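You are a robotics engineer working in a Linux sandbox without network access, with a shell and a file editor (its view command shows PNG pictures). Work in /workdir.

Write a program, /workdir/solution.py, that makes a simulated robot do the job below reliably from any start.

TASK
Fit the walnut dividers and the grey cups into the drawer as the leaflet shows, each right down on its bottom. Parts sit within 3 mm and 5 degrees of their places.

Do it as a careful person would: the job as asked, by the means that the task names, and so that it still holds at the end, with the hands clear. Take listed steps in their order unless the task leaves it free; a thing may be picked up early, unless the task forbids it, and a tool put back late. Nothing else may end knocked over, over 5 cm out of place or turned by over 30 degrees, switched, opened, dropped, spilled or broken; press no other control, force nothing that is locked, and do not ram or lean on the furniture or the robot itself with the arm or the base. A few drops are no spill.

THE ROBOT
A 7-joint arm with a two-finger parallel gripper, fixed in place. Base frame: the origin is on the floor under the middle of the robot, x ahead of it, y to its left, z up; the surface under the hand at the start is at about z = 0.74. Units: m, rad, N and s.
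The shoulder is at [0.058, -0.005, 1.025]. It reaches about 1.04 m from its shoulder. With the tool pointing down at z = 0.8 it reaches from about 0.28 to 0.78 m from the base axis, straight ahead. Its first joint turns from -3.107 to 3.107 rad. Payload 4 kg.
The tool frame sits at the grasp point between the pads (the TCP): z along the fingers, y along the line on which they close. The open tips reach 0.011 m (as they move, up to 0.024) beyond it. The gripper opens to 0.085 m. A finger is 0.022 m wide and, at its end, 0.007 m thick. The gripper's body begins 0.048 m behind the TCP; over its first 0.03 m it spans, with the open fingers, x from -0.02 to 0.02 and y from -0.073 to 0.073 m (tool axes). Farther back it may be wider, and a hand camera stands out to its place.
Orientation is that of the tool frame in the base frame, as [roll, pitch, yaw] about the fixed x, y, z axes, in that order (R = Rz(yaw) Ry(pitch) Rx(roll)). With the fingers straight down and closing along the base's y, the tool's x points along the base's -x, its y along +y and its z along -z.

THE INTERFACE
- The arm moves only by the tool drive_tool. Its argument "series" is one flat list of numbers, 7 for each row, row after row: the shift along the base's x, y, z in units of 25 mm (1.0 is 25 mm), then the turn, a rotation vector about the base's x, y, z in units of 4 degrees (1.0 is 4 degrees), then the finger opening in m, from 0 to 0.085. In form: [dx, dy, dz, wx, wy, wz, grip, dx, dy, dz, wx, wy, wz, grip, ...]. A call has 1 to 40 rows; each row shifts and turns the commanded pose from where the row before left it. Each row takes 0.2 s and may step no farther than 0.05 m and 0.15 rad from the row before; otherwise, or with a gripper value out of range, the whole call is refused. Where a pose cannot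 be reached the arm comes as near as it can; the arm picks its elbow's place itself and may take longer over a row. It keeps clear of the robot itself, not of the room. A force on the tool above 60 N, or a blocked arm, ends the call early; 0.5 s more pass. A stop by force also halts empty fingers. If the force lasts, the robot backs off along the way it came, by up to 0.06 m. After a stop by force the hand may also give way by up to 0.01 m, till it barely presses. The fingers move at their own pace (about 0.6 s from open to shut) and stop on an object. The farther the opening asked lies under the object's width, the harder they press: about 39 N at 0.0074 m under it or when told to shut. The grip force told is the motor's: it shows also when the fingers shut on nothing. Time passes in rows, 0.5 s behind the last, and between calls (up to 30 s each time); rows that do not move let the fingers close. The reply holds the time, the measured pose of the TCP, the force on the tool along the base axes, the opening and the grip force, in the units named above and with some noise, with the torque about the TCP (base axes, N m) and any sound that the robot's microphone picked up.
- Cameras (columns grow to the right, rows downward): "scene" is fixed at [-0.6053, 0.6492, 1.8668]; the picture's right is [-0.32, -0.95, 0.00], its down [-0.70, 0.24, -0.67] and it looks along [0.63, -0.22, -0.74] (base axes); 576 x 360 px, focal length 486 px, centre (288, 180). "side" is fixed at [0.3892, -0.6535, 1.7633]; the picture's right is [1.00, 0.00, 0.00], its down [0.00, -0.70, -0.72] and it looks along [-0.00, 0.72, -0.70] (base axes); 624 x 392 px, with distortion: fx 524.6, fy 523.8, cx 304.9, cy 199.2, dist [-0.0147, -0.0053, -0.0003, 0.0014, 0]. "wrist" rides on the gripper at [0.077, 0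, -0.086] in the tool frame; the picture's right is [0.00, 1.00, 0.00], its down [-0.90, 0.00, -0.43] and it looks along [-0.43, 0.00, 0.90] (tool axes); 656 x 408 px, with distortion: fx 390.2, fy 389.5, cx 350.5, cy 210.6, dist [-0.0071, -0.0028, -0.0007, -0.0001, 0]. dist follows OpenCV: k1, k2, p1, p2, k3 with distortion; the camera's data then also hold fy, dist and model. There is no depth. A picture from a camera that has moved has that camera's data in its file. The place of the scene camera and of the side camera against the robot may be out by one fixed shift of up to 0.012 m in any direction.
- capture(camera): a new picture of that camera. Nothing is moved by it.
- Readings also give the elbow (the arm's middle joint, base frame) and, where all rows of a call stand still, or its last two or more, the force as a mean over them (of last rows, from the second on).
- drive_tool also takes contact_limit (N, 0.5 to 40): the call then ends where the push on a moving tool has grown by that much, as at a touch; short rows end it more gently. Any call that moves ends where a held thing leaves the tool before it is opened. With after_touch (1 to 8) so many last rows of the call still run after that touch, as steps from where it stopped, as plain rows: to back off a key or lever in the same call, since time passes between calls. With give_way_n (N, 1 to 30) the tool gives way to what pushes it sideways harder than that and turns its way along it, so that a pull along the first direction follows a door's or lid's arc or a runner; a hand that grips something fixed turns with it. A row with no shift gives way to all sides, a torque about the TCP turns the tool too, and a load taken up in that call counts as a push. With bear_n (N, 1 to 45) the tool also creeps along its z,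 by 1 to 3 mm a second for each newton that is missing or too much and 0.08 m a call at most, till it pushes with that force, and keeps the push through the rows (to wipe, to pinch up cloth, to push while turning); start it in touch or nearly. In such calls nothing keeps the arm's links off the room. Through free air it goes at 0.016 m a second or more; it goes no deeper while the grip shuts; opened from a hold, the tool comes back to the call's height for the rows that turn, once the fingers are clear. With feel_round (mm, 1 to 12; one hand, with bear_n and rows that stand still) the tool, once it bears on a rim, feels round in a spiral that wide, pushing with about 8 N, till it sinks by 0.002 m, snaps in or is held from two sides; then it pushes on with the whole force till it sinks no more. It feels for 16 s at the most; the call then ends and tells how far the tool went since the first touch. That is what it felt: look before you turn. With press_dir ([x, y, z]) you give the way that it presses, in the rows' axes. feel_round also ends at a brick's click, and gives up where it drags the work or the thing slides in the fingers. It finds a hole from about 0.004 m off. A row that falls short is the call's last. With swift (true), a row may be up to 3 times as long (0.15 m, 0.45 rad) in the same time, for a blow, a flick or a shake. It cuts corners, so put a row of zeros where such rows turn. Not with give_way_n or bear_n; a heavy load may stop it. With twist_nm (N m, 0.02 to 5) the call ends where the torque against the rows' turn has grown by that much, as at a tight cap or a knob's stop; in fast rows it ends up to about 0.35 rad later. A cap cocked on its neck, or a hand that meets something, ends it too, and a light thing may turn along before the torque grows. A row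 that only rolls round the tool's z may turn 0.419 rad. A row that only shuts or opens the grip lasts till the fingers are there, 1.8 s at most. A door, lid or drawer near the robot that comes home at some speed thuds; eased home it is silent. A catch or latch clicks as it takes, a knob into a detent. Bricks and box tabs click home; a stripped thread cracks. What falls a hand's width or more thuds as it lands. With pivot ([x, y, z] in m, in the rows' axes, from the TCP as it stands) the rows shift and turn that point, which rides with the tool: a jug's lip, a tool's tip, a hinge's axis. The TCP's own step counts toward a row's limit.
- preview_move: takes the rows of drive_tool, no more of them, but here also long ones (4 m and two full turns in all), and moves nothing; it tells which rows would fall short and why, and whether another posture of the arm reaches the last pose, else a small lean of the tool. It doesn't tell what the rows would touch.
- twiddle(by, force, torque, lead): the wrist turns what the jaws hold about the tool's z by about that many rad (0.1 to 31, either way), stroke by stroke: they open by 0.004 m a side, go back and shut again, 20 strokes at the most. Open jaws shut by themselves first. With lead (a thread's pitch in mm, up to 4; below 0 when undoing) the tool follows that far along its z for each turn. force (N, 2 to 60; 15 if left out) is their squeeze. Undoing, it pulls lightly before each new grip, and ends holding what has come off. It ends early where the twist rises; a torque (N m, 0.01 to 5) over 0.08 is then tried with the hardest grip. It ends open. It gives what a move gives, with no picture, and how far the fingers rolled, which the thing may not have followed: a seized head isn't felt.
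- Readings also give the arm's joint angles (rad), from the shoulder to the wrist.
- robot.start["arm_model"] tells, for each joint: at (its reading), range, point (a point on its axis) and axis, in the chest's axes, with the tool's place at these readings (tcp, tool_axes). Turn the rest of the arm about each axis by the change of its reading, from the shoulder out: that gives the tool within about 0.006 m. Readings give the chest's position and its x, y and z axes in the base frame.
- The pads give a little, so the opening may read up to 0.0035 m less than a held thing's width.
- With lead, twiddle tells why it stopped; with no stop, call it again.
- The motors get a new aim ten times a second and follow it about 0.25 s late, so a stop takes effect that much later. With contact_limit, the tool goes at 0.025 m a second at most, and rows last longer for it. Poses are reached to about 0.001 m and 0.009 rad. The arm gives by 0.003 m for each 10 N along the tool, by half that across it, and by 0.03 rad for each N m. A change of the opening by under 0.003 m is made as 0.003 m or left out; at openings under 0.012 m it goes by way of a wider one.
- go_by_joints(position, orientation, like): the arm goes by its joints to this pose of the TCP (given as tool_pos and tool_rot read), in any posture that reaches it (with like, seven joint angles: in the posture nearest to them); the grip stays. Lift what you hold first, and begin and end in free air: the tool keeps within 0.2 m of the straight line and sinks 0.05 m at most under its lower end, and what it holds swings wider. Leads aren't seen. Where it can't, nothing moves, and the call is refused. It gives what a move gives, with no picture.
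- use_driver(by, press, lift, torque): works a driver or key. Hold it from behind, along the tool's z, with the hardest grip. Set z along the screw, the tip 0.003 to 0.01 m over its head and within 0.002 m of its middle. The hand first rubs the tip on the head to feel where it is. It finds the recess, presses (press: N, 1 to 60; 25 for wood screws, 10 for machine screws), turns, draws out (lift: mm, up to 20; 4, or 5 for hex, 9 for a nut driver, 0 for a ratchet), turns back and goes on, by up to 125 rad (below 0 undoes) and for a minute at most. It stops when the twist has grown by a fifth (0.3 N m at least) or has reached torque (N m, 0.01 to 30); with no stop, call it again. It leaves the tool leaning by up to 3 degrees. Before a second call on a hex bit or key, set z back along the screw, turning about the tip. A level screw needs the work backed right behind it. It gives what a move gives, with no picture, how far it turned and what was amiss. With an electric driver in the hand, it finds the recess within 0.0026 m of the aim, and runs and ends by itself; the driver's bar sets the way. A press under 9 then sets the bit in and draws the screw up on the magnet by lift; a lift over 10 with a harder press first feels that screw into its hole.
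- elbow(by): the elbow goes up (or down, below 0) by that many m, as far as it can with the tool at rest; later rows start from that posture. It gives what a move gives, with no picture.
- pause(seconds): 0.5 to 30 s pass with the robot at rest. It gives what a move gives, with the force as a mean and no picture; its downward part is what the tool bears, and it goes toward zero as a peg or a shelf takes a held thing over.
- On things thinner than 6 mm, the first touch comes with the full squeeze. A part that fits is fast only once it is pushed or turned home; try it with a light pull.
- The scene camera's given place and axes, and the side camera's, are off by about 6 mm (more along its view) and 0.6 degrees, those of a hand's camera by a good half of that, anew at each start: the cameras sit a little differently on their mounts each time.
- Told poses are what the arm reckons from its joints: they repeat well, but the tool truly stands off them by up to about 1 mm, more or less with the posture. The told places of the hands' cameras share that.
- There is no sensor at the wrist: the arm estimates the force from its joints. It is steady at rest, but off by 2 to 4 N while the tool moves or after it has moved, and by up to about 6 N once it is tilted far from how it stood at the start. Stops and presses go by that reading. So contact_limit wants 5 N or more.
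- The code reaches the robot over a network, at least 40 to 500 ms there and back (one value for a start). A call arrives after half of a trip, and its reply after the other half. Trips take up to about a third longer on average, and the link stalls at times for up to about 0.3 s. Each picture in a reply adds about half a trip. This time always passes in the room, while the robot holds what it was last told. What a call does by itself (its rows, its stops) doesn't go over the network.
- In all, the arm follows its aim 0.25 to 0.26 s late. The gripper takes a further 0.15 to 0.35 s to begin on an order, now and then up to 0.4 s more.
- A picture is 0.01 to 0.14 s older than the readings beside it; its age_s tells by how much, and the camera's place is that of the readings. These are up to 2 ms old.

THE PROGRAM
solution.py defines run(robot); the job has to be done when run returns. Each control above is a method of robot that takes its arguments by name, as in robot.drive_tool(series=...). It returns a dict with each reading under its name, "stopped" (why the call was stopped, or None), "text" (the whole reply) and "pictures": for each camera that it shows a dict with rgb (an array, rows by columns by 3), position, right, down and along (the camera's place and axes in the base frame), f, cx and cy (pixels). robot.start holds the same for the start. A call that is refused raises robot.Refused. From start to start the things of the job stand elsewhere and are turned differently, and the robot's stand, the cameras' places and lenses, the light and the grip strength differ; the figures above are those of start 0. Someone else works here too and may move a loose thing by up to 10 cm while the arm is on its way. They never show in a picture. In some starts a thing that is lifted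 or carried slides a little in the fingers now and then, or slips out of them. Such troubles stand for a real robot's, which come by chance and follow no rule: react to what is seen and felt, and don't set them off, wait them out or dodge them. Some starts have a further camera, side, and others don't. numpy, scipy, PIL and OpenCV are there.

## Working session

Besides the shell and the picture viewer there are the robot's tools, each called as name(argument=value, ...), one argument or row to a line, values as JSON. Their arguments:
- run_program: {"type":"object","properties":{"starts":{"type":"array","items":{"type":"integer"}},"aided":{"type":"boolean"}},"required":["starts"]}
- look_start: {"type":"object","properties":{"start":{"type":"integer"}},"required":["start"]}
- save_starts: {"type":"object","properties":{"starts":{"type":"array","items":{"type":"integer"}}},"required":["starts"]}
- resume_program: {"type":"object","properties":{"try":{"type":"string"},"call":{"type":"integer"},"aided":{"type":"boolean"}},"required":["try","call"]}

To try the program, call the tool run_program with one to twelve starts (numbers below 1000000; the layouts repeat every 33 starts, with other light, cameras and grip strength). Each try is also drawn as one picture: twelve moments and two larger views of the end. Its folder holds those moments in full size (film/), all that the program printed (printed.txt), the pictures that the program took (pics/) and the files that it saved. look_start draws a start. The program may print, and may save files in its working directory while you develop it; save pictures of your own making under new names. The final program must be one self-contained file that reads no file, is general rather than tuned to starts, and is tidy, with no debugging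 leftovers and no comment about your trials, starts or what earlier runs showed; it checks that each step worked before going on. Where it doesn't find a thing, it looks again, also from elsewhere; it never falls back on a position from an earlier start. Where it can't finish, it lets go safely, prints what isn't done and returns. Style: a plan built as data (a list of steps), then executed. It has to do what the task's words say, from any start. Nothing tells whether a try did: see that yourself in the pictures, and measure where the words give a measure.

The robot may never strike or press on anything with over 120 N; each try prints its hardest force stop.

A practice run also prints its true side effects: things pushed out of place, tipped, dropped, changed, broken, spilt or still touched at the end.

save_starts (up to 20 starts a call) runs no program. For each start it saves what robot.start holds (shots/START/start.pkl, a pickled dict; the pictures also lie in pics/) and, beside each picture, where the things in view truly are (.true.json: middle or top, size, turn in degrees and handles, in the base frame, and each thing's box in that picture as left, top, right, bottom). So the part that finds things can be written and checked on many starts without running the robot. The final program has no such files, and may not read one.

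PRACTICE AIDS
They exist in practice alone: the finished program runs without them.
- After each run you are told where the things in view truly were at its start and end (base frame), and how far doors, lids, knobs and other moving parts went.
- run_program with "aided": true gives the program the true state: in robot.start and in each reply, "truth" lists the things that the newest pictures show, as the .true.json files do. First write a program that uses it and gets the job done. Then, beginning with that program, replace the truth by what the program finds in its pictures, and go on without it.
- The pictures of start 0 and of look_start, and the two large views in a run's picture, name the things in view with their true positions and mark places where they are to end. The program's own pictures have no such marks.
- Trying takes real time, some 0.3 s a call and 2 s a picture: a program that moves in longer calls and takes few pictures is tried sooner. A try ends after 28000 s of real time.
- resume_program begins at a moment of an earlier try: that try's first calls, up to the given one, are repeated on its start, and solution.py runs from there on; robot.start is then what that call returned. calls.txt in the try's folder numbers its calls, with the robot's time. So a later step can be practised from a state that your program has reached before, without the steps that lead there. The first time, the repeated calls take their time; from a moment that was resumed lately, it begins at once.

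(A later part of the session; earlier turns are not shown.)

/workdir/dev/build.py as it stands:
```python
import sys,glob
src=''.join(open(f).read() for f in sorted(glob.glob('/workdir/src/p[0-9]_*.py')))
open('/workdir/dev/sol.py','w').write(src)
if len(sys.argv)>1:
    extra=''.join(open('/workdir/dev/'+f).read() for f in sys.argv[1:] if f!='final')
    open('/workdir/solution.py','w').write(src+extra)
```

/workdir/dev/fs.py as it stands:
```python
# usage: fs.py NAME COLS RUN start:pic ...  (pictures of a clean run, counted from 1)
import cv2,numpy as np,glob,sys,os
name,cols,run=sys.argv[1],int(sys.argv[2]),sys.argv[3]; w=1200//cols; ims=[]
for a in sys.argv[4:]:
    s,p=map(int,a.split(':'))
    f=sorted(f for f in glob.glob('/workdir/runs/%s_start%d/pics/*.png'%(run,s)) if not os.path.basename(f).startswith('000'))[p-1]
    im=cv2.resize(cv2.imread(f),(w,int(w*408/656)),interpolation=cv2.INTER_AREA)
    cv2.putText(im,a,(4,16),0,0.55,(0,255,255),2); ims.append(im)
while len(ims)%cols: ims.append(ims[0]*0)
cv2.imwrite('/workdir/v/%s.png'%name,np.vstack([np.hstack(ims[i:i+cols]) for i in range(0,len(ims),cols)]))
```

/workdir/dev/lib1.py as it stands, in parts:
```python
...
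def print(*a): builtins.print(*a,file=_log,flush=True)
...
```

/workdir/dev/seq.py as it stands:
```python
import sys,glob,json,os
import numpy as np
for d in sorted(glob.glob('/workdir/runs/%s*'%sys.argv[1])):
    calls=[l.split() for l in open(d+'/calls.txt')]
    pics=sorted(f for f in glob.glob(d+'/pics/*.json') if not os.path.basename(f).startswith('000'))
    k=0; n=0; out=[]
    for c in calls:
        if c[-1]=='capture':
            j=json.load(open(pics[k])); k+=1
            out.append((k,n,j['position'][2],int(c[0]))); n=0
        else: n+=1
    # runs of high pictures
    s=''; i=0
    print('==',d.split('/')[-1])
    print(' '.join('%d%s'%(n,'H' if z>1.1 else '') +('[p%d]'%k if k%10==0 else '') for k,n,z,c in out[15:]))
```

View /workdir/v/e50.png

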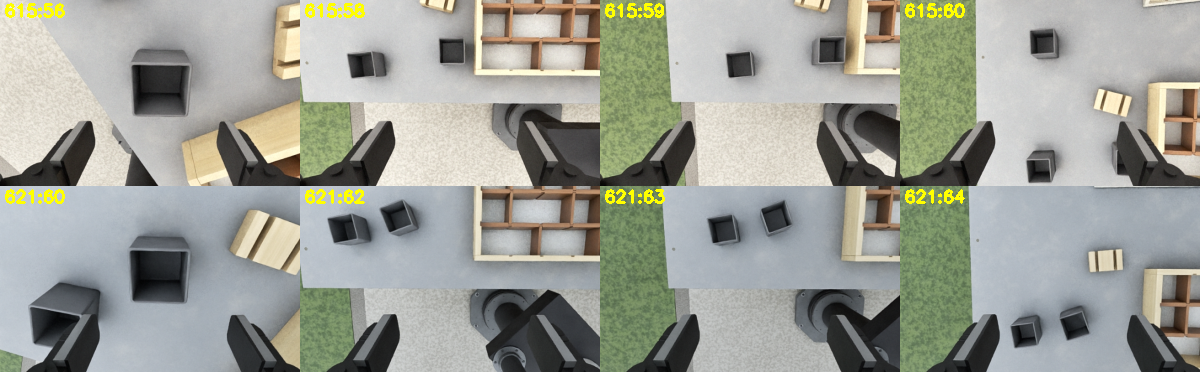

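run_program(
  starts=[624,625,626,627,628,629,630,631,632],
)

```text
start 624: the program ran to its end; ended at 597 s after 308 calls; force stops 0; side effects: none; picture: runs/051_start624/film.png
truly, at the start (base frame, m): long divider middle [0.486, 0.512, 0.77], turned -44.0 degrees; long divider middle [0.514, 0.541, 0.77], turned -44.0 degrees; notched crossbar middle [0.165, 0.682, 0.77], turned -19.0 degrees; notched crossbar middle [0.205, 0.668, 0.77], turned -19.0 degrees; short divider middle [0.433, 0.114, 0.77], turned -38.0 degrees; short divider middle [0.469, 0.086, 0.77], turned -38.0 degrees; short divider middle [0.504, 0.058, 0.77], turned -38.0 degrees; short divider middle [0.547, 0.249, 0.77], turned -45.0 degrees; short divider middle [0.579, 0.218, 0.77], turned -45.0 degrees; short divider middle [0.611, 0.186, 0.77], turned -45.0 degrees; square cup middle [0.026, 0.509, 0.769], turned -49.0 degrees; square cup middle [-0.021, 0.708, 0.769], turned -44.0 degrees; square cup middle [0.031, 0.772, 0.769], turned -129.0 degrees; narrow slotted block middle [0.185, 0.675, 0.751], turned -19.0 degrees; grooved drawer middle [0.332, 0.396, 0.786], turned -45.0 degrees
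truly, at the end (base frame, m): long divider middle [0.35, 0.428, 0.771], turned -45.0 degrees; long divider middle [0.301, 0.379, 0.771], turned -45.0 degrees; notched crossbar middle [0.372, 0.357, 0.771], turned -45.0 degrees; notched crossbar middle [0.419, 0.31, 0.771], turned -45.0 degrees; short divider middle [0.325, 0.404, 0.771], turned -45.0 degrees; short divider middle [0.231, 0.497, 0.771], turned -45.0 degrees; short divider middle [0.23, 0.402, 0.771], turned -45.0 degrees; short divider middle [0.281, 0.546, 0.771], turned -45.0 degrees; short divider middle [0.374, 0.452, 0.771], turned -45.0 degrees; short divider middle [0.328, 0.499, 0.771], turned -45.0 degrees; square cup middle [0.348, 0.284, 0.778], turned -135.0 degrees; square cup middle [0.444, 0.383, 0.778], turned -135.0 degrees; square cup middle [0.441, 0.288, 0.778], turned 135.0 degrees; grooved drawer middle [0.332, 0.397, 0.786], turned -45.0 degrees; wide slotted block middle [0.579, 0.218, 0.751], turned -45.0 degrees; wide slotted block middle [0.468, 0.087, 0.751], turned -38.0 degrees

start 625: the program ran to its end; ended at 627 s after 317 calls; force stops 1, the hardest at 60 N; side effects: none; picture: runs/051_start625/film.png
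truly, at the start (base frame, m): long divider middle [0.612, -0.141, 0.77], turned -94.0 degrees; long divider middle [0.652, -0.144, 0.77], turned -94.0 degrees; notched crossbar middle [0.525, 0.228, 0.77], turned -85.0 degrees; notched crossbar middle [0.529, 0.186, 0.77], turned -85.0 degrees; short divider middle [0.378, -0.364, 0.77], turned -77.0 degrees; short divider middle [0.388, -0.408, 0.77], turned -77.0 degrees; short divider middle [0.399, -0.452, 0.77], turned -77.0 degrees; short divider middle [0.573, -0.399, 0.77], turned -88.0 degrees; short divider middle [0.575, -0.443, 0.77], turned -88.0 degrees; short divider middle [0.576, -0.488, 0.77], turned -88.0 degrees; square cup middle [0.324, 0.205, 0.769], turned 11.0 degrees; square cup middle [0.372, 0.345, 0.769], turned 163.0 degrees; square cup middle [0.56, 0.352, 0.769], turned 80.0 degrees; wide slotted block middle [0.388, -0.408, 0.751], turned -77.0 degrees; wide slotted block middle [0.575, -0.443, 0.751], turned -88.0 degrees; grooved drawer middle [0.415, -0.105, 0.786], turned -90.0 degrees
truly, at the end (base frame, m): long divider middle [0.449, -0.095, 0.771], turned -90.0 degrees; long divider middle [0.38, -0.095, 0.771], turned -90.0 degrees; notched crossbar middle [0.415, -0.161, 0.771], turned -90.0 degrees; notched crossbar middle [0.415, -0.227, 0.771], turned -90.0 degrees; short divider middle [0.485, 0.037, 0.771], turned -90.0 degrees; short divider middle [0.415, -0.095, 0.771], turned -90.0 degrees; short divider middle [0.415, 0.037, 0.771], turned -90.0 degrees; short divider middle [0.345, -0.029, 0.771], turned -90.0 degrees; short divider middle [0.484, -0.095, 0.771], turned -90.0 degrees; short divider middle [0.484, -0.029, 0.771], turned -90.0 degrees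; square cup middle [0.346, -0.194, 0.778], turned 0.0 degrees; square cup middle [0.483, -0.193, 0.778], turned 91.0 degrees; square cup middle [0.415, -0.26, 0.778], turned -88.0 degrees; grooved drawer middle [0.415, -0.104, 0.786], turned -90.0 degrees; wide slotted block middle [0.388, -0.408, 0.751], turned -76.0 degrees; wide slotted block middle [0.575, -0.442, 0.751], turned -88.0 degrees

start 626: the program ran to its end; ended at 589 s after 306 calls; force stops 0; side effects: none; picture: runs/051_start626/film.png
truly, at the start (base frame, m): long divider middle [0.555, 0.481, 0.77], turned -37.0 degrees; long divider middle [0.579, 0.513, 0.77], turned -37.0 degrees; notched crossbar middle [0.166, 0.648, 0.77], turned -55.0 degrees; notched crossbar middle [0.19, 0.613, 0.77], turned -55.0 degrees; short divider middle [0.567, 0.112, 0.77], turned -21.0 degrees; short divider middle [0.609, 0.096, 0.77], turned -21.0 degrees; short divider middle [0.651, 0.079, 0.77], turned -21.0 degrees; short divider middle [0.659, 0.204, 0.77], turned -35.0 degrees; short divider middle [0.696, 0.178, 0.77], turned -35.0 degrees; short divider middle [0.733, 0.152, 0.77], turned -35.0 degrees; square cup middle [0.024, 0.659, 0.769], turned 132.0 degrees; square cup middle [0.081, 0.818, 0.769], turned 133.0 degrees; square cup middle [0.169, 0.768, 0.769], turned -138.0 degrees; narrow slotted block middle [0.178, 0.63, 0.751], turned -55.0 degrees; grooved drawer middle [0.403, 0.396, 0.786], turned -45.0 degrees
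truly, at the end (base frame, m): long divider middle [0.42, 0.427, 0.771], turned -45.0 degrees; long divider middle [0.372, 0.379, 0.771], turned -45.0 degrees; notched crossbar middle [0.443, 0.357, 0.771], turned -45.0 degrees; notched crossbar middle [0.489, 0.31, 0.771], turned -45.0 degrees; short divider middle [0.396, 0.403, 0.771], turned -45.0 degrees; short divider middle [0.302, 0.497, 0.771], turned -45.0 degrees; short divider middle [0.444, 0.452, 0.771], turned -45.0 degrees; short divider middle [0.301, 0.401, 0.771], turned -45.0 degrees; short divider middle [0.398, 0.499, 0.771], turned -45.0 degrees; short divider middle [0.352, 0.545, 0.771], turned -45.0 degrees; square cup middle [0.418, 0.285, 0.778], turned 45.0 degrees; square cup middle [0.512, 0.287, 0.778], turned -46.0 degrees; square cup middle [0.515, 0.382, 0.778], turned -135.0 degrees; grooved drawer middle [0.403, 0.396, 0.786], turned -45.0 degrees; wide slotted block middle [0.694, 0.179, 0.751], turned -34.0 degrees; wide slotted block middle [0.608, 0.095, 0.751], turned -20.0 degrees

start 627: the program ran to its end; ended at 578 s after 309 calls; force stops 0; side effects: none; picture: runs/051_start627/film.png
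truly, at the start (base frame, m): long divider middle [0.473, 0.458, 0.77], turned -38.0 degrees; long divider middle [0.498, 0.489, 0.77], turned -38.0 degrees; notched crossbar middle [0.043, 0.52, 0.77], turned -34.0 degrees; notched crossbar middle [0.078, 0.496, 0.77], turned -34.0 degrees; short divider middle [0.496, 0.107, 0.77], turned -56.0 degrees; short divider middle [0.522, 0.069, 0.77], turned -56.0 degrees; short divider middle [0.547, 0.032, 0.77], turned -56.0 degrees; short divider middle [0.6, 0.194, 0.77], turned -68.0 degrees; short divider middle [0.617, 0.153, 0.77], turned -68.0 degrees; short divider middle [0.634, 0.111, 0.77], turned -68.0 degrees; square cup middle [-0.043, 0.569, 0.769], turned -103.0 degrees; square cup middle [0.044, 0.709, 0.769], turned -135.0 degrees; square cup middle [0.204, 0.655, 0.769], turned -78.0 degrees; narrow slotted block middle [0.06, 0.508, 0.751], turned -34.0 degrees; grooved drawer middle [0.332, 0.326, 0.786], turned -45.0 degrees
truly, at the end (base frame, m): long divider middle [0.35, 0.357, 0.771], turned -45.0 degrees; long divider middle [0.301, 0.308, 0.771], turned -45.0 degrees; notched crossbar middle [0.372, 0.286, 0.771], turned -45.0 degrees; notched crossbar middle [0.419, 0.239, 0.771], turned -45.0 degrees; short divider middle [0.325, 0.333, 0.771], turned -45.0 degrees; short divider middle [0.232, 0.426, 0.771], turned -45.0 degrees; short divider middle [0.229, 0.331, 0.771], turned -45.0 degrees; short divider middle [0.374, 0.382, 0.771], turned -45.0 degrees; short divider middle [0.327, 0.428, 0.771], turned -45.0 degrees; short divider middle [0.281, 0.474, 0.771], turned -45.0 degrees; square cup middle [0.346, 0.214, 0.778], turned -136.0 degrees; square cup middle [0.442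, 0.215, 0.778], turned 45.0 degrees; square cup middle [0.445, 0.311, 0.778], turned -135.0 degrees; grooved drawer middle [0.332, 0.326, 0.786], turned -45.0 degrees; wide slotted block middle [0.522, 0.069, 0.751], turned -56.0 degrees; wide slotted block middle [0.617, 0.153, 0.751], turned -68.0 degrees

start 628: the program ran to its end; ended at 608 s after 306 calls; force stops 0; side effects: none; picture: runs/051_start628/film.png
truly, at the start (base frame, m): long divider middle [0.545, 0.438, 0.77], turned -48.0 degrees; long divider middle [0.575, 0.465, 0.77], turned -48.0 degrees; notched crossbar middle [0.289, 0.614, 0.77], turned -51.0 degrees; notched crossbar middle [0.316, 0.582, 0.77], turned -51.0 degrees; short divider middle [0.564, 0.004, 0.77], turned -13.0 degrees; short divider middle [0.608, -0.006, 0.77], turned -13.0 degrees; short divider middle [0.652, -0.016, 0.77], turned -13.0 degrees; short divider middle [0.744, 0.154, 0.77], turned -52.0 degrees; short divider middle [0.772, 0.119, 0.77], turned -52.0 degrees; short divider middle [0.8, 0.083, 0.77], turned -52.0 degrees; square cup middle [0.131, 0.425, 0.769], turned 113.0 degrees; square cup middle [0.152, 0.647, 0.769], turned 11.0 degrees; square cup middle [0.237, 0.767, 0.769], turned 114.0 degrees; wide slotted block middle [0.608, -0.006, 0.751], turned -13.0 degrees
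truly, at the end (base frame, m): long divider middle [0.456, 0.322, 0.771], turned -45.0 degrees; long divider middle [0.407, 0.273, 0.771], turned -45.0 degrees; notched crossbar middle [0.478, 0.251, 0.771], turned -45.0 degrees; notched crossbar middle [0.525, 0.204, 0.771], turned -45.0 degrees; short divider middle [0.431, 0.297, 0.771], turned -45.0 degrees; short divider middle [0.338, 0.391, 0.771], turned -45.0 degrees; short divider middle [0.48, 0.346, 0.771], turned -45.0 degrees; short divider middle [0.336, 0.296, 0.771], turned -45.0 degrees; short divider middle [0.434, 0.393, 0.771], turned -45.0 degrees; short divider middle [0.387, 0.439, 0.771], turned -45.0 degrees; square cup middle [0.451, 0.178, 0.778], turned 45.0 degrees; square cup middle [0.55, 0.275, 0.778], turned -45.0 degrees; square cup middle [0.548, 0.181, 0.778], turned -45.0 degrees; grooved drawer middle [0.438, 0.29, 0.786], turned -45.0 degrees; wide slotted block middle [0.606, -0.006, 0.751], turned -13.0 degrees; wide slotted block middle [0.772, 0.119, 0.751], turned -52.0 degrees

start 629: the program ran to its end; ended at 731 s after 339 calls; force stops 0; side effects: none; picture: runs/051_start629/film.png
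truly, at the start (base frame, m): long divider middle [0.649, -0.095, 0.77], turned -100.0 degrees; long divider middle [0.689, -0.103, 0.77], turned -100.0 degrees; notched crossbar middle [0.464, 0.165, 0.77], turned -72.0 degrees; notched crossbar middle [0.477, 0.125, 0.77], turned -72.0 degrees; short divider middle [0.376, -0.426, 0.77], turned -105.0 degrees; short divider middle [0.364, -0.469, 0.77], turned -105.0 degrees; short divider middle [0.353, -0.513, 0.77], turned -105.0 degrees; short divider middle [0.655, -0.424, 0.77], turned -81.0 degrees; short divider middle [0.663, -0.469, 0.77], turned -81.0 degrees; short divider middle [0.67, -0.513, 0.77], turned -81.0 degrees; square cup middle [0.404, 0.379, 0.769], turned 91.0 degrees; square cup middle [0.505, 0.257, 0.769], turned 79.0 degrees; square cup middle [0.734, 0.229, 0.769], turned -63.0 degrees; narrow slotted block middle [0.47, 0.145, 0.751], turned -72.0 degrees; long slotted block middle [0.669, -0.099, 0.751], turned -10.0 degrees; grooved drawer middle [0.465, -0.155, 0.786], turned -90.0 degrees
truly, at the end (base frame, m): long divider middle [0.5, -0.145, 0.771], turned -90.0 degrees; long divider middle [0.43, -0.145, 0.771], turned -90.0 degrees; notched crossbar middle [0.465, -0.211, 0.771], turned -90.0 degrees; notched crossbar middle [0.465, -0.277, 0.771], turned -90.0 degrees; short divider middle [0.464, -0.145, 0.771], turned -90.0 degrees; short divider middle [0.464, -0.013, 0.771], turned -90.0 degrees; short divider middle [0.396, -0.079, 0.771], turned -90.0 degrees; short divider middle [0.534, -0.145, 0.771], turned -90.0 degrees; short divider middle [0.534, -0.079, 0.771], turned -90.0 degrees; short divider middle [0.534, -0.013, 0.771], turned -90.0 degrees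; square cup middle [0.534, -0.244, 0.778], turned -1.0 degrees; square cup middle [0.397, -0.245, 0.778], turned 90.0 degrees; square cup middle [0.465, -0.31, 0.778], turned 180.0 degrees; grooved drawer middle [0.465, -0.155, 0.786], turned -90.0 degrees; wide slotted block middle [0.364, -0.469, 0.751], turned -104.0 degrees; wide slotted block middle [0.663, -0.468, 0.751], turned -80.0 degrees
Setback with a short divider of panel 5: the short divider has moved in the fingers.

start 630: the program ran to its end; ended at 801 s after 350 calls; force stops 0; side effects: none; picture: runs/051_start630/film.png
truly, at the start (base frame, m): long divider middle [0.394, 0.583, 0.77], turned -35.0 degrees; long divider middle [0.417, 0.615, 0.77], turned -35.0 degrees; notched crossbar middle [0.083, 0.649, 0.77], turned -51.0 degrees; notched crossbar middle [0.11, 0.616, 0.77], turned -51.0 degrees; short divider middle [0.414, 0.174, 0.77], turned -6.0 degrees; short divider middle [0.459, 0.17, 0.77], turned -6.0 degrees; short divider middle [0.504, 0.165, 0.77], turned -6.0 degrees; short divider middle [0.643, 0.348, 0.77], turned -63.0 degrees; short divider middle [0.663, 0.308, 0.77], turned -63.0 degrees; short divider middle [0.683, 0.268, 0.77], turned -63.0 degrees; square cup middle [-0.012, 0.671, 0.769], turned -47.0 degrees; square cup middle [0.052, 0.729, 0.769], turned -61.0 degrees; square cup middle [0.194, 0.829, 0.769], turned 81.0 degrees; grooved drawer middle [0.297, 0.432, 0.786], turned -45.0 degrees; long slotted block middle [0.405, 0.599, 0.751], turned 55.0 degrees; wide slotted block middle [0.459, 0.17, 0.751], turned -6.0 degrees
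truly, at the end (base frame, m): long divider middle [0.315, 0.463, 0.771], turned -45.0 degrees; long divider middle [0.266, 0.414, 0.771], turned -45.0 degrees; notched crossbar middle [0.337, 0.392, 0.771], turned -45.0 degrees; notched crossbar middle [0.383, 0.345, 0.771], turned -45.0 degrees; short divider middle [0.29, 0.439, 0.771], turned -45.0 degrees; short divider middle [0.196, 0.532, 0.771], turned -45.0 degrees; short divider middle [0.194, 0.437, 0.771], turned -45.0 degrees; short divider middle [0.245, 0.581, 0.771], turned -45.0 degrees; short divider middle [0.339, 0.487, 0.771], turned -45.0 degrees; short divider middle [0.292, 0.534, 0.771], turned -45.0 degrees; square cup middle [0.31, 0.321, 0.778], turned -135.0 degrees; square cup middle [0.408, 0.418, 0.778], turned -136.0 degrees; square cup middle [0.406, 0.322, 0.778], turned -45.0 degrees; grooved drawer middle [0.297, 0.432, 0.786], turned -45.0 degrees; wide slotted block middle [0.458, 0.17, 0.751], turned -5.0 degrees; wide slotted block middle [0.664, 0.308, 0.751], turned -63.0 degrees
Setback with a cup of panel 6: the cup does not sit in the fingers as it was taken.
Setback with a cup of panel 6: the cup does not stand as it seemed to.

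start 631: the program ran to its end; ended at 577 s after 306 calls; force stops 0; side effects: none; picture: runs/051_start631/film.png
truly, at the start (base frame, m): long divider middle [0.601, 0.073, 0.77], turned -95.0 degrees; long divider middle [0.641, 0.07, 0.77], turned -95.0 degrees; notched crossbar middle [0.475, 0.348, 0.77], turned -96.0 degrees; notched crossbar middle [0.47, 0.307, 0.77], turned -96.0 degrees; short divider middle [0.381, -0.248, 0.77], turned -98.0 degrees; short divider middle [0.374, -0.293, 0.77], turned -98.0 degrees; short divider middle [0.368, -0.337, 0.77], turned -98.0 degrees; short divider middle [0.534, -0.247, 0.77], turned -125.0 degrees; short divider middle [0.508, -0.283, 0.77], turned -125.0 degrees; short divider middle [0.481, -0.32, 0.77], turned -125.0 degrees; square cup middle [0.29, 0.34, 0.769], turned 12.0 degrees; square cup middle [0.475, 0.419, 0.769], turned 97.0 degrees; square cup middle [0.683, 0.335, 0.769], turned 71.0 degrees; wide slotted block middle [0.508, -0.283, 0.751], turned -125.0 degrees; wide slotted block middle [0.374, -0.293, 0.751], turned -98.0 degrees; grooved drawer middle [0.415, 0.045, 0.786], turned -90.0 degrees
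truly, at the end (base frame, m): long divider middle [0.45, 0.055, 0.771], turned -90.0 degrees; long divider middle [0.381, 0.055, 0.771], turned -90.0 degrees; notched crossbar middle [0.415, -0.011, 0.771], turned -90.0 degrees; notched crossbar middle [0.415, -0.077, 0.771], turned -90.0 degrees; short divider middle [0.415, 0.055, 0.771], turned -90.0 degrees; short divider middle [0.415, 0.187, 0.771], turned -90.0 degrees; short divider middle [0.484, 0.187, 0.771], turned -90.0 degrees; short divider middle [0.484, 0.121, 0.771], turned -90.0 degrees; short divider middle [0.484, 0.055, 0.771], turned -90.0 degrees; short divider middle [0.346, 0.121, 0.771], turned -90.0 degrees; square cup middle [0.346, -0.044, 0.778], turned 0.0 degrees; square cup middle [0.485, -0.044, 0.778], turned 90.0 degrees; square cup middle [0.415, -0.11, 0.778], turned -90.0 degrees; grooved drawer middle [0.415, 0.045, 0.786], turned -90.0 degrees; wide slotted block middle [0.374, -0.293, 0.751], turned -98.0 degrees; wide slotted block middle [0.508, -0.283, 0.751], turned -126.0 degrees

start 632: the program ran to its end; ended at 806 s after 392 calls; force stops 0; side effects: none; picture: runs/051_start632/film.png
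truly, at the start (base frame, m): long divider middle [0.431, -0.471, 0.77], turned -139.0 degrees; long divider middle [0.458, -0.502, 0.77], turned -139.0 degrees; notched crossbar middle [0.626, -0.115, 0.77], turned -144.0 degrees; notched crossbar middle [0.592, -0.14, 0.77], turned -144.0 degrees; short divider middle [0.089, -0.406, 0.77], turned -108.0 degrees; short divider middle [0.075, -0.449, 0.77], turned -108.0 degrees; short divider middle [0.061, -0.492, 0.77], turned -108.0 degrees; short divider middle [0.206, -0.606, 0.77], turned -136.0 degrees; short divider middle [0.174, -0.637, 0.77], turned -136.0 degrees; short divider middle [0.141, -0.669, 0.77], turned -136.0 degrees; square cup middle [0.497, 0.014, 0.769], turned -31.0 degrees; square cup middle [0.618, 0.034, 0.769], turned -172.0 degrees; square cup middle [0.774, -0.149, 0.769], turned -163.0 degrees; narrow slotted block middle [0.609, -0.128, 0.751], turned -144.0 degrees
truly, at the end (base frame, m): long divider middle [0.392, -0.315, 0.771], turned -135.0 degrees; long divider middle [0.343, -0.266, 0.771], turned -135.0 degrees; notched crossbar middle [0.321, -0.337, 0.771], turned -135.0 degrees; notched crossbar middle [0.275, -0.383, 0.771], turned -135.0 degrees; short divider middle [0.368, -0.29, 0.771], turned -135.0 degrees; short divider middle [0.461, -0.197, 0.771], turned -135.0 degrees; short divider middle [0.366, -0.195, 0.771], turned -135.0 degrees; short divider middle [0.417, -0.339, 0.771], turned -135.0 degrees; short divider middle [0.463, -0.292, 0.771], turned -135.0 degrees; short divider middle [0.51, -0.245, 0.771], turned -135.0 degrees; square cup middle [0.25, -0.311, 0.778], turned -44.0 degrees; square cup middle [0.347, -0.408, 0.778], turned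 133.0 degrees; square cup middle [0.251, -0.407, 0.778], turned 45.0 degrees; grooved drawer middle [0.361, -0.297, 0.786], turned -135.0 degrees; wide slotted block middle [0.075, -0.448, 0.751], turned -108.0 degrees; long slotted block middle [0.444, -0.485, 0.751], turned -49.0 degrees
Setback with a long divider of panel 2: the long divider did not come up: stopped in row 8: the held thing left the tool; the commanded pose is now the measured one.
Setback with a long divider of panel 2: the long divider did not come up: stopped in row 8: the held thing left the tool; the commanded pose is now the measured one.
Setback with a short divider of panel 5: no short divider can be taken.
```

```bash
cd /workdir/dev; python3 seq.py 051 | grep -A1 "625\|632\|630\|629"; python3 - <<'E'
L=[l.split() for l in open('/workdir/runs/051_start625/calls.txt')]
p=0; out=[]; last=0
for l in L:
    t=float(l[1])
    if l[3]=='capture': p+=1; out.append(f'[p{p} c{l[0]}]\n' if p%3==0 else f'[p{p} c{l[0]}]')
    else: out.append(f"{l[3][0]}{t-last:.1f}")
    last=t
print(' '.join(out))
E
```

```text
== 051_start625
1H 1 5 3 7H[p20] 1 5 4 21 3 5 3 1 7 1[p30] 5 3 1 7 5 3 7 5 3 7[p40] 5 3 1 7 5 3 1 7 5 3[p50] 1 7 5 3 1 7 5 3 1 7[p60] 5 3 1 7 5 3 1
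--
== 051_start629
1H 1 5 3 7H[p20] 1 5 4 7 1 5 3 1 7 3[p30] 5 3 1 7 5 3 7 5 3 7[p40] 5 3 1 7 5 3 1 7 5 3[p50] 1 7 5 3 4 4 1 2 6H 1[p60] 5 3 1 7 5 3 1 7 5 3[p70] 1 7 5 3 1
== 051_start630
1H 3 5 3 7H[p20] 1 5 3 7 3 5 3 1 7 1[p30] 5 3 1 7 5 3 7 5 3 7[p40] 5 3 1 7 5 3 1 7 5 3[p50] 1 7 5 3 1 9 5 3 1 7[p60] 5 2 6H 1 3H 1H 1H 1H 1H 1H[p70] 3H 1H 1H 1H 3 5 3 1 7 5[p80] 3 1
--
== 051_start632
1H 1 5 5 7H[p20] 1 7H 1H 3H 1H 1H 1H 1H 1H 1H[p30] 1H 1H 1 7H 1H 3H 1H 1H 1H 1H[p40] 1H 1H 1H 1H 1 5 4 7 1 5[p50] 3 1 7 1 5 4 1 7 5 3[p60] 7 5 3 7 5 3 1 7 5 3[p70] 1 7 5 3 1 9H 1H 1H 1H 1H[p80] 1H 1H 1H 1H 3H 1 5 3 1 7[p90] 5 3 1 7 5 3 1 7 5 3[p100] 1
[p1 c1] d2.8 g1.4 d5.9 [p2 c5] d2.9 g2.4 d2.3 [p3 c9]
 d4.2 [p4 c11] d4.2 [p5 c13] d4.1 [p6 c15]
 d4.6 [p7 c17] d2.2 [p8 c19] d1.5 g1.8 d2.7 [p9 c23]
 d2.1 [p10 c25] d2.6 [p11 c27] d2.7 [p12 c29]
 d1.5 g1.8 d2.7 [p13 c33] d2.7 [p14 c35] d2.4 [p15 c37]
 d12.7 [p16 c39] d2.4 [p17 c41] d3.1 d2.2 d1.5 d2.3 d2.7 [p18 c47]
 d1.6 g0.9 d4.2 [p19 c51] d5.2 d1.9 d1.2 d1.5 d3.7 d1.3 d2.9 [p20 c59] d2.2 [p21 c61]
 d3.1 d2.2 d1.5 d2.2 d3.3 [p22 c67] d1.6 g0.9 d1.3 d4.2 [p23 c72] d1.9 d1.5 d1.2 d1.9 d2.8 d1.3 d1.4 d3.1 d1.3 d2.0 d3.4 d1.3 d2.5 d6.4 d1.6 d1.9 d6.1 d1.8 d2.0 g1.7 d3.9 [p24 c94]
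 d1.5 g1.8 d1.9 [p25 c98] d2.3 d2.3 d1.6 d2.2 d4.1 [p26 c104] d1.5 g0.9 d3.0 [p27 c108]
 d4.2 [p28 c110] d3.6 d1.4 d1.3 d1.8 d3.9 d1.2 d4.1 [p29 c118] d2.0 [p30 c120]
 d2.4 d2.2 d1.4 d2.4 d3.9 [p31 c126] d1.7 g0.8 d3.0 [p32 c130] d4.2 [p33 c132]
 d3.9 d1.4 d1.2 d1.9 d3.9 d1.2 d4.6 [p34 c140] d2.2 d2.3 d1.4 d2.3 d3.4 [p35 c146] d1.8 g0.9 d2.1 [p36 c150]
 d5.0 d1.4 d1.3 d1.8 d3.7 d1.2 d4.8 [p37 c158] d1.8 d2.3 d1.4 d2.2 d4.5 [p38 c164] d1.7 g0.9 d2.3 [p39 c168]
 d5.2 d1.5 d1.2 d1.9 d3.8 d1.4 d5.0 [p40 c176] d2.3 d2.2 d1.5 d2.2 d4.1 [p41 c182] d1.6 g0.9 d2.2 [p42 c186]
 d2.9 [p43 c188] d4.8 d1.4 d1.3 d1.4 d3.8 d1.2 d5.0 [p44 c196] d1.8 d2.3 d1.4 d2.2 d3.7 [p45 c202]
 d1.7 g0.9 d2.0 [p46 c206] d2.9 [p47 c208] d5.1 d1.3 d1.2 d1.9 d3.7 d1.3 d4.4 [p48 c216]
 d2.3 d2.2 d1.7 d2.2 d4.3 [p49 c222] d1.7 g0.8 d2.3 [p50 c226] d2.9 [p51 c228]
 d5.1 d1.5 d1.2 d2.0 d3.9 d1.2 d4.3 [p52 c236] d1.8 d2.2 d1.5 d2.2 d4.1 [p53 c242] d1.6 g0.8 d2.1 [p54 c246]
 d2.8 [p55 c248] d5.1 d1.3 d1.2 d1.5 d4.2 d1.2 d5.1 [p56 c256] d2.0 d2.3 d1.6 d2.2 d3.9 [p57 c262]
 d1.7 g0.9 d2.1 [p58 c266] d3.0 [p59 c268] d3.0 d1.4 d1.3 d1.8 d4.5 d1.4 d6.1 [p60 c276]
 d2.0 d2.2 d1.7 d2.2 d4.7 [p61 c282] d1.9 g0.9 d2.1 [p62 c286] d2.8 [p63 c288]
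 d3.0 d1.7 d1.2 d1.5 d4.3 d1.2 d5.5 [p64 c296] d1.8 d2.2 d1.5 d2.2 d6.1 [p65 c302] d1.8 g0.9 d2.0 [p66 c306]
 d2.9 [p67 c308] d3.3 d1.4 d1.3 d1.8 d4.4 d1.2 d1.5 d1.2 d1.7
```

View /workdir/runs/051_start625/film.png

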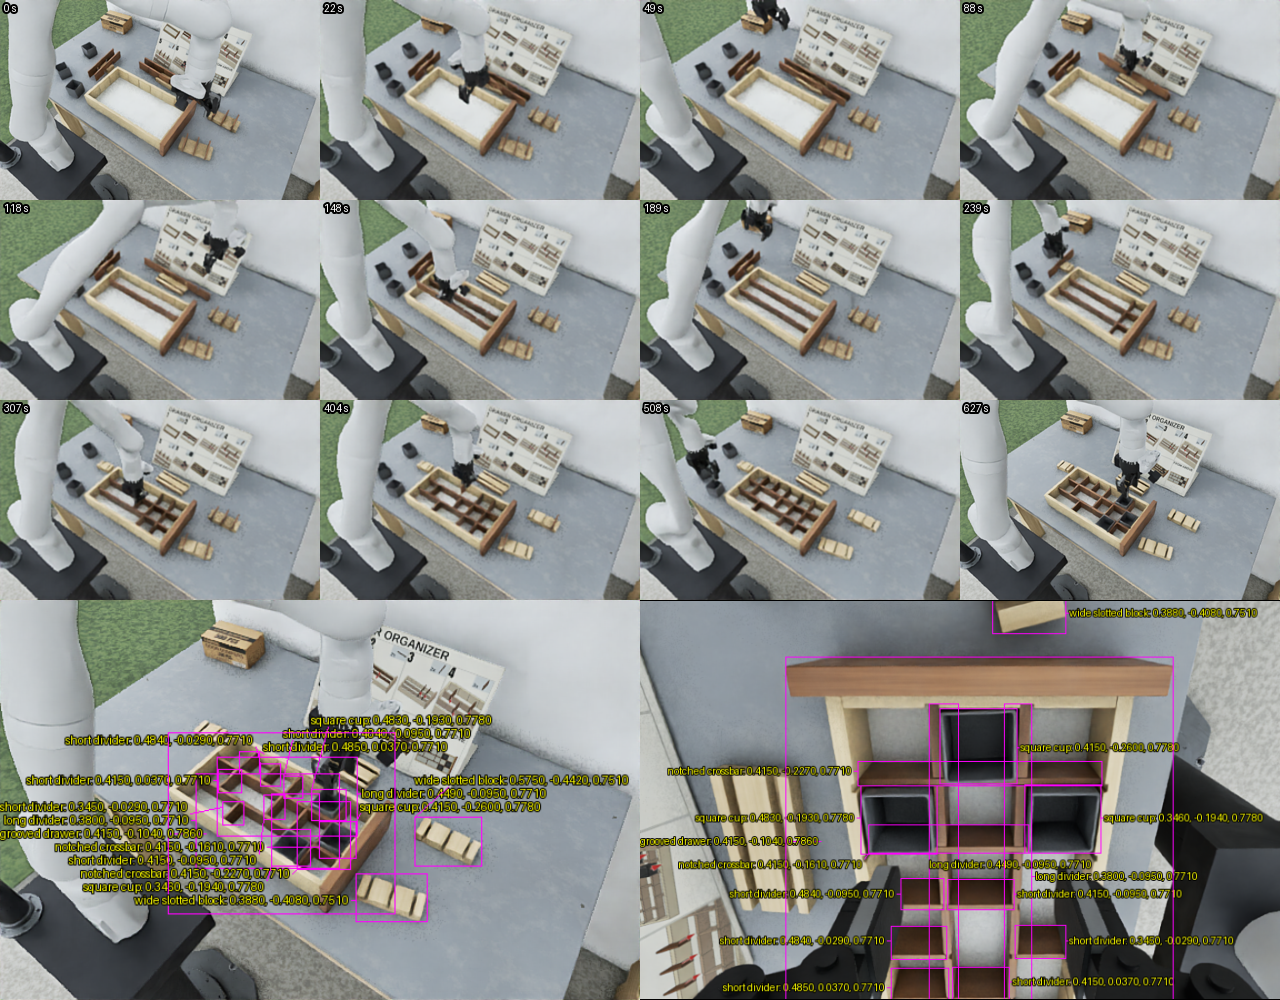

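```bash
cd /workdir/dev; cat rec.py; python3 build.py rec.py
```

```text
# ---- development only
import pickle as _pk, os as _os, time as _time, traceback as _tb
np.set_printoptions(precision=2, suppress=True, linewidth=220)
_log = open("log.txt", "w"); _rec = []; _pics = [0]
def note(*a):
    print("#%d p%d" % (len(_rec), _pics[0]), *[round(float(x), 2) if isinstance(x, (float, np.floating)) else x for x in a], file=_log, flush=True)
class _Recorder:
    def __init__(s, r): s.r = r; s.start = r.start; s.Refused = r.Refused
    def __getattr__(s, n):
        def call(**k):
            rep = getattr(s.r, n)(**k); keep = dict(rep)
            if rep.get("pictures"):
                _pics[0] += 1
                keep["pictures"] = {c: {**p, "rgb": cv2.imencode(".png", np.asarray(p["rgb"], np.uint8))[1]} for c, p in rep["pictures"].items()}
            _rec.append((n, k, keep))
            if rep.get("stopped") or "sound" in rep["text"] or "hear" in rep["text"]: note("  !!", n, (rep["stopped"] or "").split(";")[0][:90], [l for l in rep["text"].split("\n") if "sound" in l or "hear" in l])
            return rep
        return call
_run = run
def run(robot):
    t = _time.time()
    try: _run(_Recorder(robot))
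    except BaseException as e: note("CRASH", repr(e), _tb.format_exc().split("\n")[-4:-2]); print(_tb.format_exc())
    finally:
        note("real", _time.time() - t, "cpu", _time.process_time())
        _pk.dump((robot.start, _rec), open("rec.pkl", "wb"))
_marks = []
def mark(job):
    st = {k: v for k, v in job.__dict__.items() if k not in ("robot", "arm", "filled", "parts", "blocks", "first_blocks", "done", "load", "fallen", "doubted", "leaflet")}
    st["leaflet_at"] = [T for _, T in job.leaflet]
    st["parts"] = [tuple(p) for p in job.parts]; st["blocks"] = [tuple(p) for p in job.blocks]; st["first_blocks"] = [tuple(p) for p in job.first_blocks]; st["done"] = len(job.done); st["fallen"] = job.fallen and tuple(job.fallen)
    _marks.append((_base[0] + len(_rec), st, {k: v for k, v in job.arm.__dict__.items() if k != "robot"}))
    _pk.dump(_marks, open("marks.pkl", "wb")); note("MARK", _base[1] + len(_marks) - 1, "call", _marks[-1][0], "t", _rec and [r[2]["t"] for r in _rec if "t" in r[2]][-1])
_base = [0, 0]

def true_part(T, m=(0, 0, 0.022)):
    tr = _rec[-1][2].get("truth")
    if not tr: return ""
    c = carry(T, m); t = min(tr, key=lambda t: norm(c - t["centre"]) + ("block" in t["name"] or "drawer" in t["name"]))
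    return "TRUE %s d=%s tilt %s z %s" % (t["name"][:5], (carry(inv(T), t["centre"]) - m).round(4) * 1000, "%s/%.0f" % (t["tilt"], np.degrees(np.arccos(np.clip(T[2, 2], -1, 1)))), np.array(t["foot_top_z"]) * 1000 - 740)
```

run_program(
  starts=[625],
)

```text
start 625: the program ran to its end; ended at 604 s after 309 calls; force stops 0; side effects: none; picture: runs/052_start625/film.png
truly, at the start (base frame, m): long divider middle [0.612, -0.141, 0.77], turned -94.0 degrees; long divider middle [0.652, -0.144, 0.77], turned -94.0 degrees; notched crossbar middle [0.525, 0.228, 0.77], turned -85.0 degrees; notched crossbar middle [0.529, 0.186, 0.77], turned -85.0 degrees; short divider middle [0.378, -0.364, 0.77], turned -77.0 degrees; short divider middle [0.388, -0.408, 0.77], turned -77.0 degrees; short divider middle [0.399, -0.452, 0.77], turned -77.0 degrees; short divider middle [0.573, -0.399, 0.77], turned -88.0 degrees; short divider middle [0.575, -0.443, 0.77], turned -88.0 degrees; short divider middle [0.576, -0.488, 0.77], turned -88.0 degrees; square cup middle [0.324, 0.205, 0.769], turned 11.0 degrees; square cup middle [0.372, 0.345, 0.769], turned 163.0 degrees; square cup middle [0.56, 0.352, 0.769], turned 80.0 degrees; wide slotted block middle [0.388, -0.408, 0.751], turned -77.0 degrees; wide slotted block middle [0.575, -0.443, 0.751], turned -88.0 degrees; grooved drawer middle [0.415, -0.105, 0.786], turned -90.0 degrees
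truly, at the end (base frame, m): long divider middle [0.449, -0.095, 0.771], turned -90.0 degrees; long divider middle [0.38, -0.095, 0.771], turned -90.0 degrees; notched crossbar middle [0.415, -0.161, 0.771], turned -90.0 degrees; notched crossbar middle [0.415, -0.227, 0.771], turned -90.0 degrees; short divider middle [0.484, 0.037, 0.771], turned -90.0 degrees; short divider middle [0.415, -0.095, 0.771], turned -90.0 degrees; short divider middle [0.415, 0.037, 0.771], turned -90.0 degrees; short divider middle [0.346, -0.029, 0.771], turned -90.0 degrees; short divider middle [0.484, -0.095, 0.771], turned -90.0 degrees; short divider middle [0.484, -0.029, 0.771], turned -90.0 degrees; square cup middle [0.345, -0.193, 0.778], turned 1.0 degrees; square cup middle [0.484, -0.194, 0.778], turned 91.0 degrees; square cup middle [0.415, -0.26, 0.778], turned -89.0 degrees; grooved drawer middle [0.415, -0.104, 0.786], turned -90.0 degrees; wide slotted block middle [0.388, -0.408, 0.751], turned -77.0 degrees; wide slotted block middle [0.575, -0.444, 0.751], turned -88.0 degrees
```

```bash
cat > /workdir/solution.py <<'E'
def run(robot):
    s = robot.start
    print(s["stopped"], s["tool_pos"], s["tool_rot"], s["wrist_force"], s["torque"], s["opening"], [l for l in s["text"].split("\n") if "sound" in l or "hear" in l])
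E
cd /workdir/dev; python3 fs.py e51 2 051 625:22 625:23; grep -n "PRESS\|sink\|push\|follow\|hand" ../runs/052_start625/log.txt | sed -n 1,16p | cut -c1-190
```

```text
21:#49 p18    hand 0.87 [-0.33 -0.07 -3.58 -0.03 -0.48 -0.  ] 
25:#53 p18   push 68.0 [0. 0.] True [-0.07 -0.04 43.53 -0.19  0.05  0.3 ] [-0.5  0.1  0.4]
26:#54 p19    follow 0.88 -0.34 0.91 -0.42
29:#55 p19   sink [0. 0.] False [-0.07 -0.02 -2.24  0.16 -0.3   0.06] [ 0.5 -0.8  2. ]
31:#59 p19   PRESS 0 True 0.31 [-0.1  0.   0.7] 
35:#72 p22    hand 0.89 [-0.42 -0.01 -2.79 -0.05 -0.34  0.01] 
39:#76 p22   push 68.0 [0. 0.] True [ 0.59  0.15 46.14  0.05 -0.11  0.25] [-0.7 -0.6  0.9]
40:#77 p23    follow 0.9 -0.25 0.91 -0.2
42:#78 p23   sink [0. 0.] True [ 0.2  -0.26  0.34  0.02 -0.54  0.26] [-1.1  0.1  6.5]
44:#82 p23   PRESS 0 True 0.25 [-0.8 -0.9  2.5] 
48:#95 p26    hand 0.96 [-0.   -0.02 -1.54  0.    0.01  0.  ] 
52:#99 p26   push 68.0 [0. 0.] True [ 0.03 -0.42 50.77 -0.07 -0.01  0.26] [-0.4 -1.   1.7]
53:#100 p27    follow 1.0 -0.52 1.0 0.13
55:#101 p27   push 30.5 [0. 0.] True [ 0.11 -0.21 13.04 -0.15 -0.55  0.26] [-0.2 -0.8  1.8]
56:#102 p28    follow 1.0 -0.31 1.0 0.02
59:#103 p28   sink [0. 0.] False [ 0.11 -0.41  0.7  -0.14 -0.82  0.06] [ 0.  -1.3  2.3]
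```

resume_program(
  try="051_start625",
  call=73,
)

```text
start 625: the program ran to its end; ended at 140 s after 0 calls; force stops 0; side effects: tidy long1 is still touched; picture: runs/053_start625/film.png
truly, at the start (base frame, m): long divider middle [0.612, -0.141, 0.77], turned -94.0 degrees; long divider middle [0.652, -0.144, 0.77], turned -94.0 degrees; notched crossbar middle [0.525, 0.228, 0.77], turned -85.0 degrees; notched crossbar middle [0.529, 0.186, 0.77], turned -85.0 degrees; short divider middle [0.378, -0.364, 0.77], turned -77.0 degrees; short divider middle [0.388, -0.408, 0.77], turned -77.0 degrees; short divider middle [0.399, -0.452, 0.77], turned -77.0 degrees; short divider middle [0.573, -0.399, 0.77], turned -88.0 degrees; short divider middle [0.575, -0.443, 0.77], turned -88.0 degrees; short divider middle [0.576, -0.488, 0.77], turned -88.0 degrees; square cup middle [0.324, 0.205, 0.769], turned 11.0 degrees; square cup middle [0.372, 0.345, 0.769], turned 163.0 degrees; square cup middle [0.56, 0.352, 0.769], turned 80.0 degrees; wide slotted block middle [0.388, -0.408, 0.751], turned -77.0 degrees; wide slotted block middle [0.575, -0.443, 0.751], turned -88.0 degrees; grooved drawer middle [0.415, -0.105, 0.786], turned -90.0 degrees
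truly, at the end (base frame, m): long divider middle [0.449, -0.095, 0.771], turned -90.0 degrees; long divider middle [0.38, -0.095, 0.809], turned -90.0 degrees; notched crossbar middle [0.525, 0.228, 0.77], turned -85.0 degrees; notched crossbar middle [0.529, 0.186, 0.77], turned -85.0 degrees; short divider middle [0.378, -0.364, 0.77], turned -77.0 degrees; short divider middle [0.388, -0.408, 0.77], turned -77.0 degrees; short divider middle [0.399, -0.452, 0.77], turned -77.0 degrees; short divider middle [0.573, -0.399, 0.77], turned -88.0 degrees; short divider middle [0.575, -0.443, 0.77], turned -88.0 degrees; short divider middle [0.576, -0.488, 0.77], turned -88.0 degrees; square cup middle [0.324, 0.205, 0.769], turned 11.0 degrees; square cup middle [0.372, 0.345, 0.769], turned 163.0 degrees; square cup middle [0.56, 0.352, 0.769], turned 80.0 degrees; grooved drawer middle [0.415, -0.104, 0.786], turned -90.0 degrees; long slotted block middle [0.632, -0.142, 0.751], turned -4.0 degrees; wide slotted block middle [0.388, -0.408, 0.751], turned -77.0 degrees
stopped in row 4: the force on the tool changed by as much as was asked; the commanded pose now lies on the row's line, as far along as the tool got [0.3805, -0.0949, 0.8293] [-3.141, 0.002, -1.567] [0.4, -1.5, 2.1] [0.04, 0.03, 0.11] 0.0087 []
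```

resume_program(
  try="051_start625",
  call=86,
)

```text
start 625: the program ran to its end; ended at 170 s after 0 calls; force stops 1, the hardest at 60 N; side effects: tidy long1 is still touched; picture: runs/054_start625/film.png
truly, at the start (base frame, m): long divider middle [0.612, -0.141, 0.77], turned -94.0 degrees; long divider middle [0.652, -0.144, 0.77], turned -94.0 degrees; notched crossbar middle [0.525, 0.228, 0.77], turned -85.0 degrees; notched crossbar middle [0.529, 0.186, 0.77], turned -85.0 degrees; short divider middle [0.378, -0.364, 0.77], turned -77.0 degrees; short divider middle [0.388, -0.408, 0.77], turned -77.0 degrees; short divider middle [0.399, -0.452, 0.77], turned -77.0 degrees; short divider middle [0.573, -0.399, 0.77], turned -88.0 degrees; short divider middle [0.575, -0.443, 0.77], turned -88.0 degrees; short divider middle [0.576, -0.488, 0.77], turned -88.0 degrees; square cup middle [0.324, 0.205, 0.769], turned 11.0 degrees; square cup middle [0.372, 0.345, 0.769], turned 163.0 degrees; square cup middle [0.56, 0.352, 0.769], turned 80.0 degrees; wide slotted block middle [0.388, -0.408, 0.751], turned -77.0 degrees; wide slotted block middle [0.575, -0.443, 0.751], turned -88.0 degrees; grooved drawer middle [0.415, -0.105, 0.786], turned -90.0 degrees
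truly, at the end (base frame, m): long divider middle [0.449, -0.095, 0.771], turned -90.0 degrees; long divider middle [0.38, -0.095, 0.771], turned -90.0 degrees; notched crossbar middle [0.525, 0.228, 0.77], turned -85.0 degrees; notched crossbar middle [0.529, 0.186, 0.77], turned -85.0 degrees; short divider middle [0.378, -0.364, 0.77], turned -77.0 degrees; short divider middle [0.388, -0.408, 0.77], turned -77.0 degrees; short divider middle [0.399, -0.452, 0.77], turned -77.0 degrees; short divider middle [0.573, -0.399, 0.77], turned -88.0 degrees; short divider middle [0.575, -0.443, 0.77], turned -88.0 degrees; short divider middle [0.576, -0.488, 0.77], turned -88.0 degrees; square cup middle [0.324, 0.205, 0.769], turned 11.0 degrees; square cup middle [0.372, 0.345, 0.769], turned 163.0 degrees; square cup middle [0.56, 0.352, 0.769], turned 80.0 degrees; grooved drawer middle [0.415, -0.104, 0.786], turned -90.0 degrees; narrow slotted block middle [0.527, 0.207, 0.751], turned -85.0 degrees; long slotted block middle [0.632, -0.142, 0.751], turned -4.0 degrees
stopped in row 27: the force on the tool passed its limit at 60 N (the readings are from after the stop); the commanded pose is now the measured one [0.3814, 0.0043, 0.8168] [-3.141, 0.0, -1.567] [-1.0, -0.6, 1.6] [0.22, -0.13, 0.09] 0.0 []
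```

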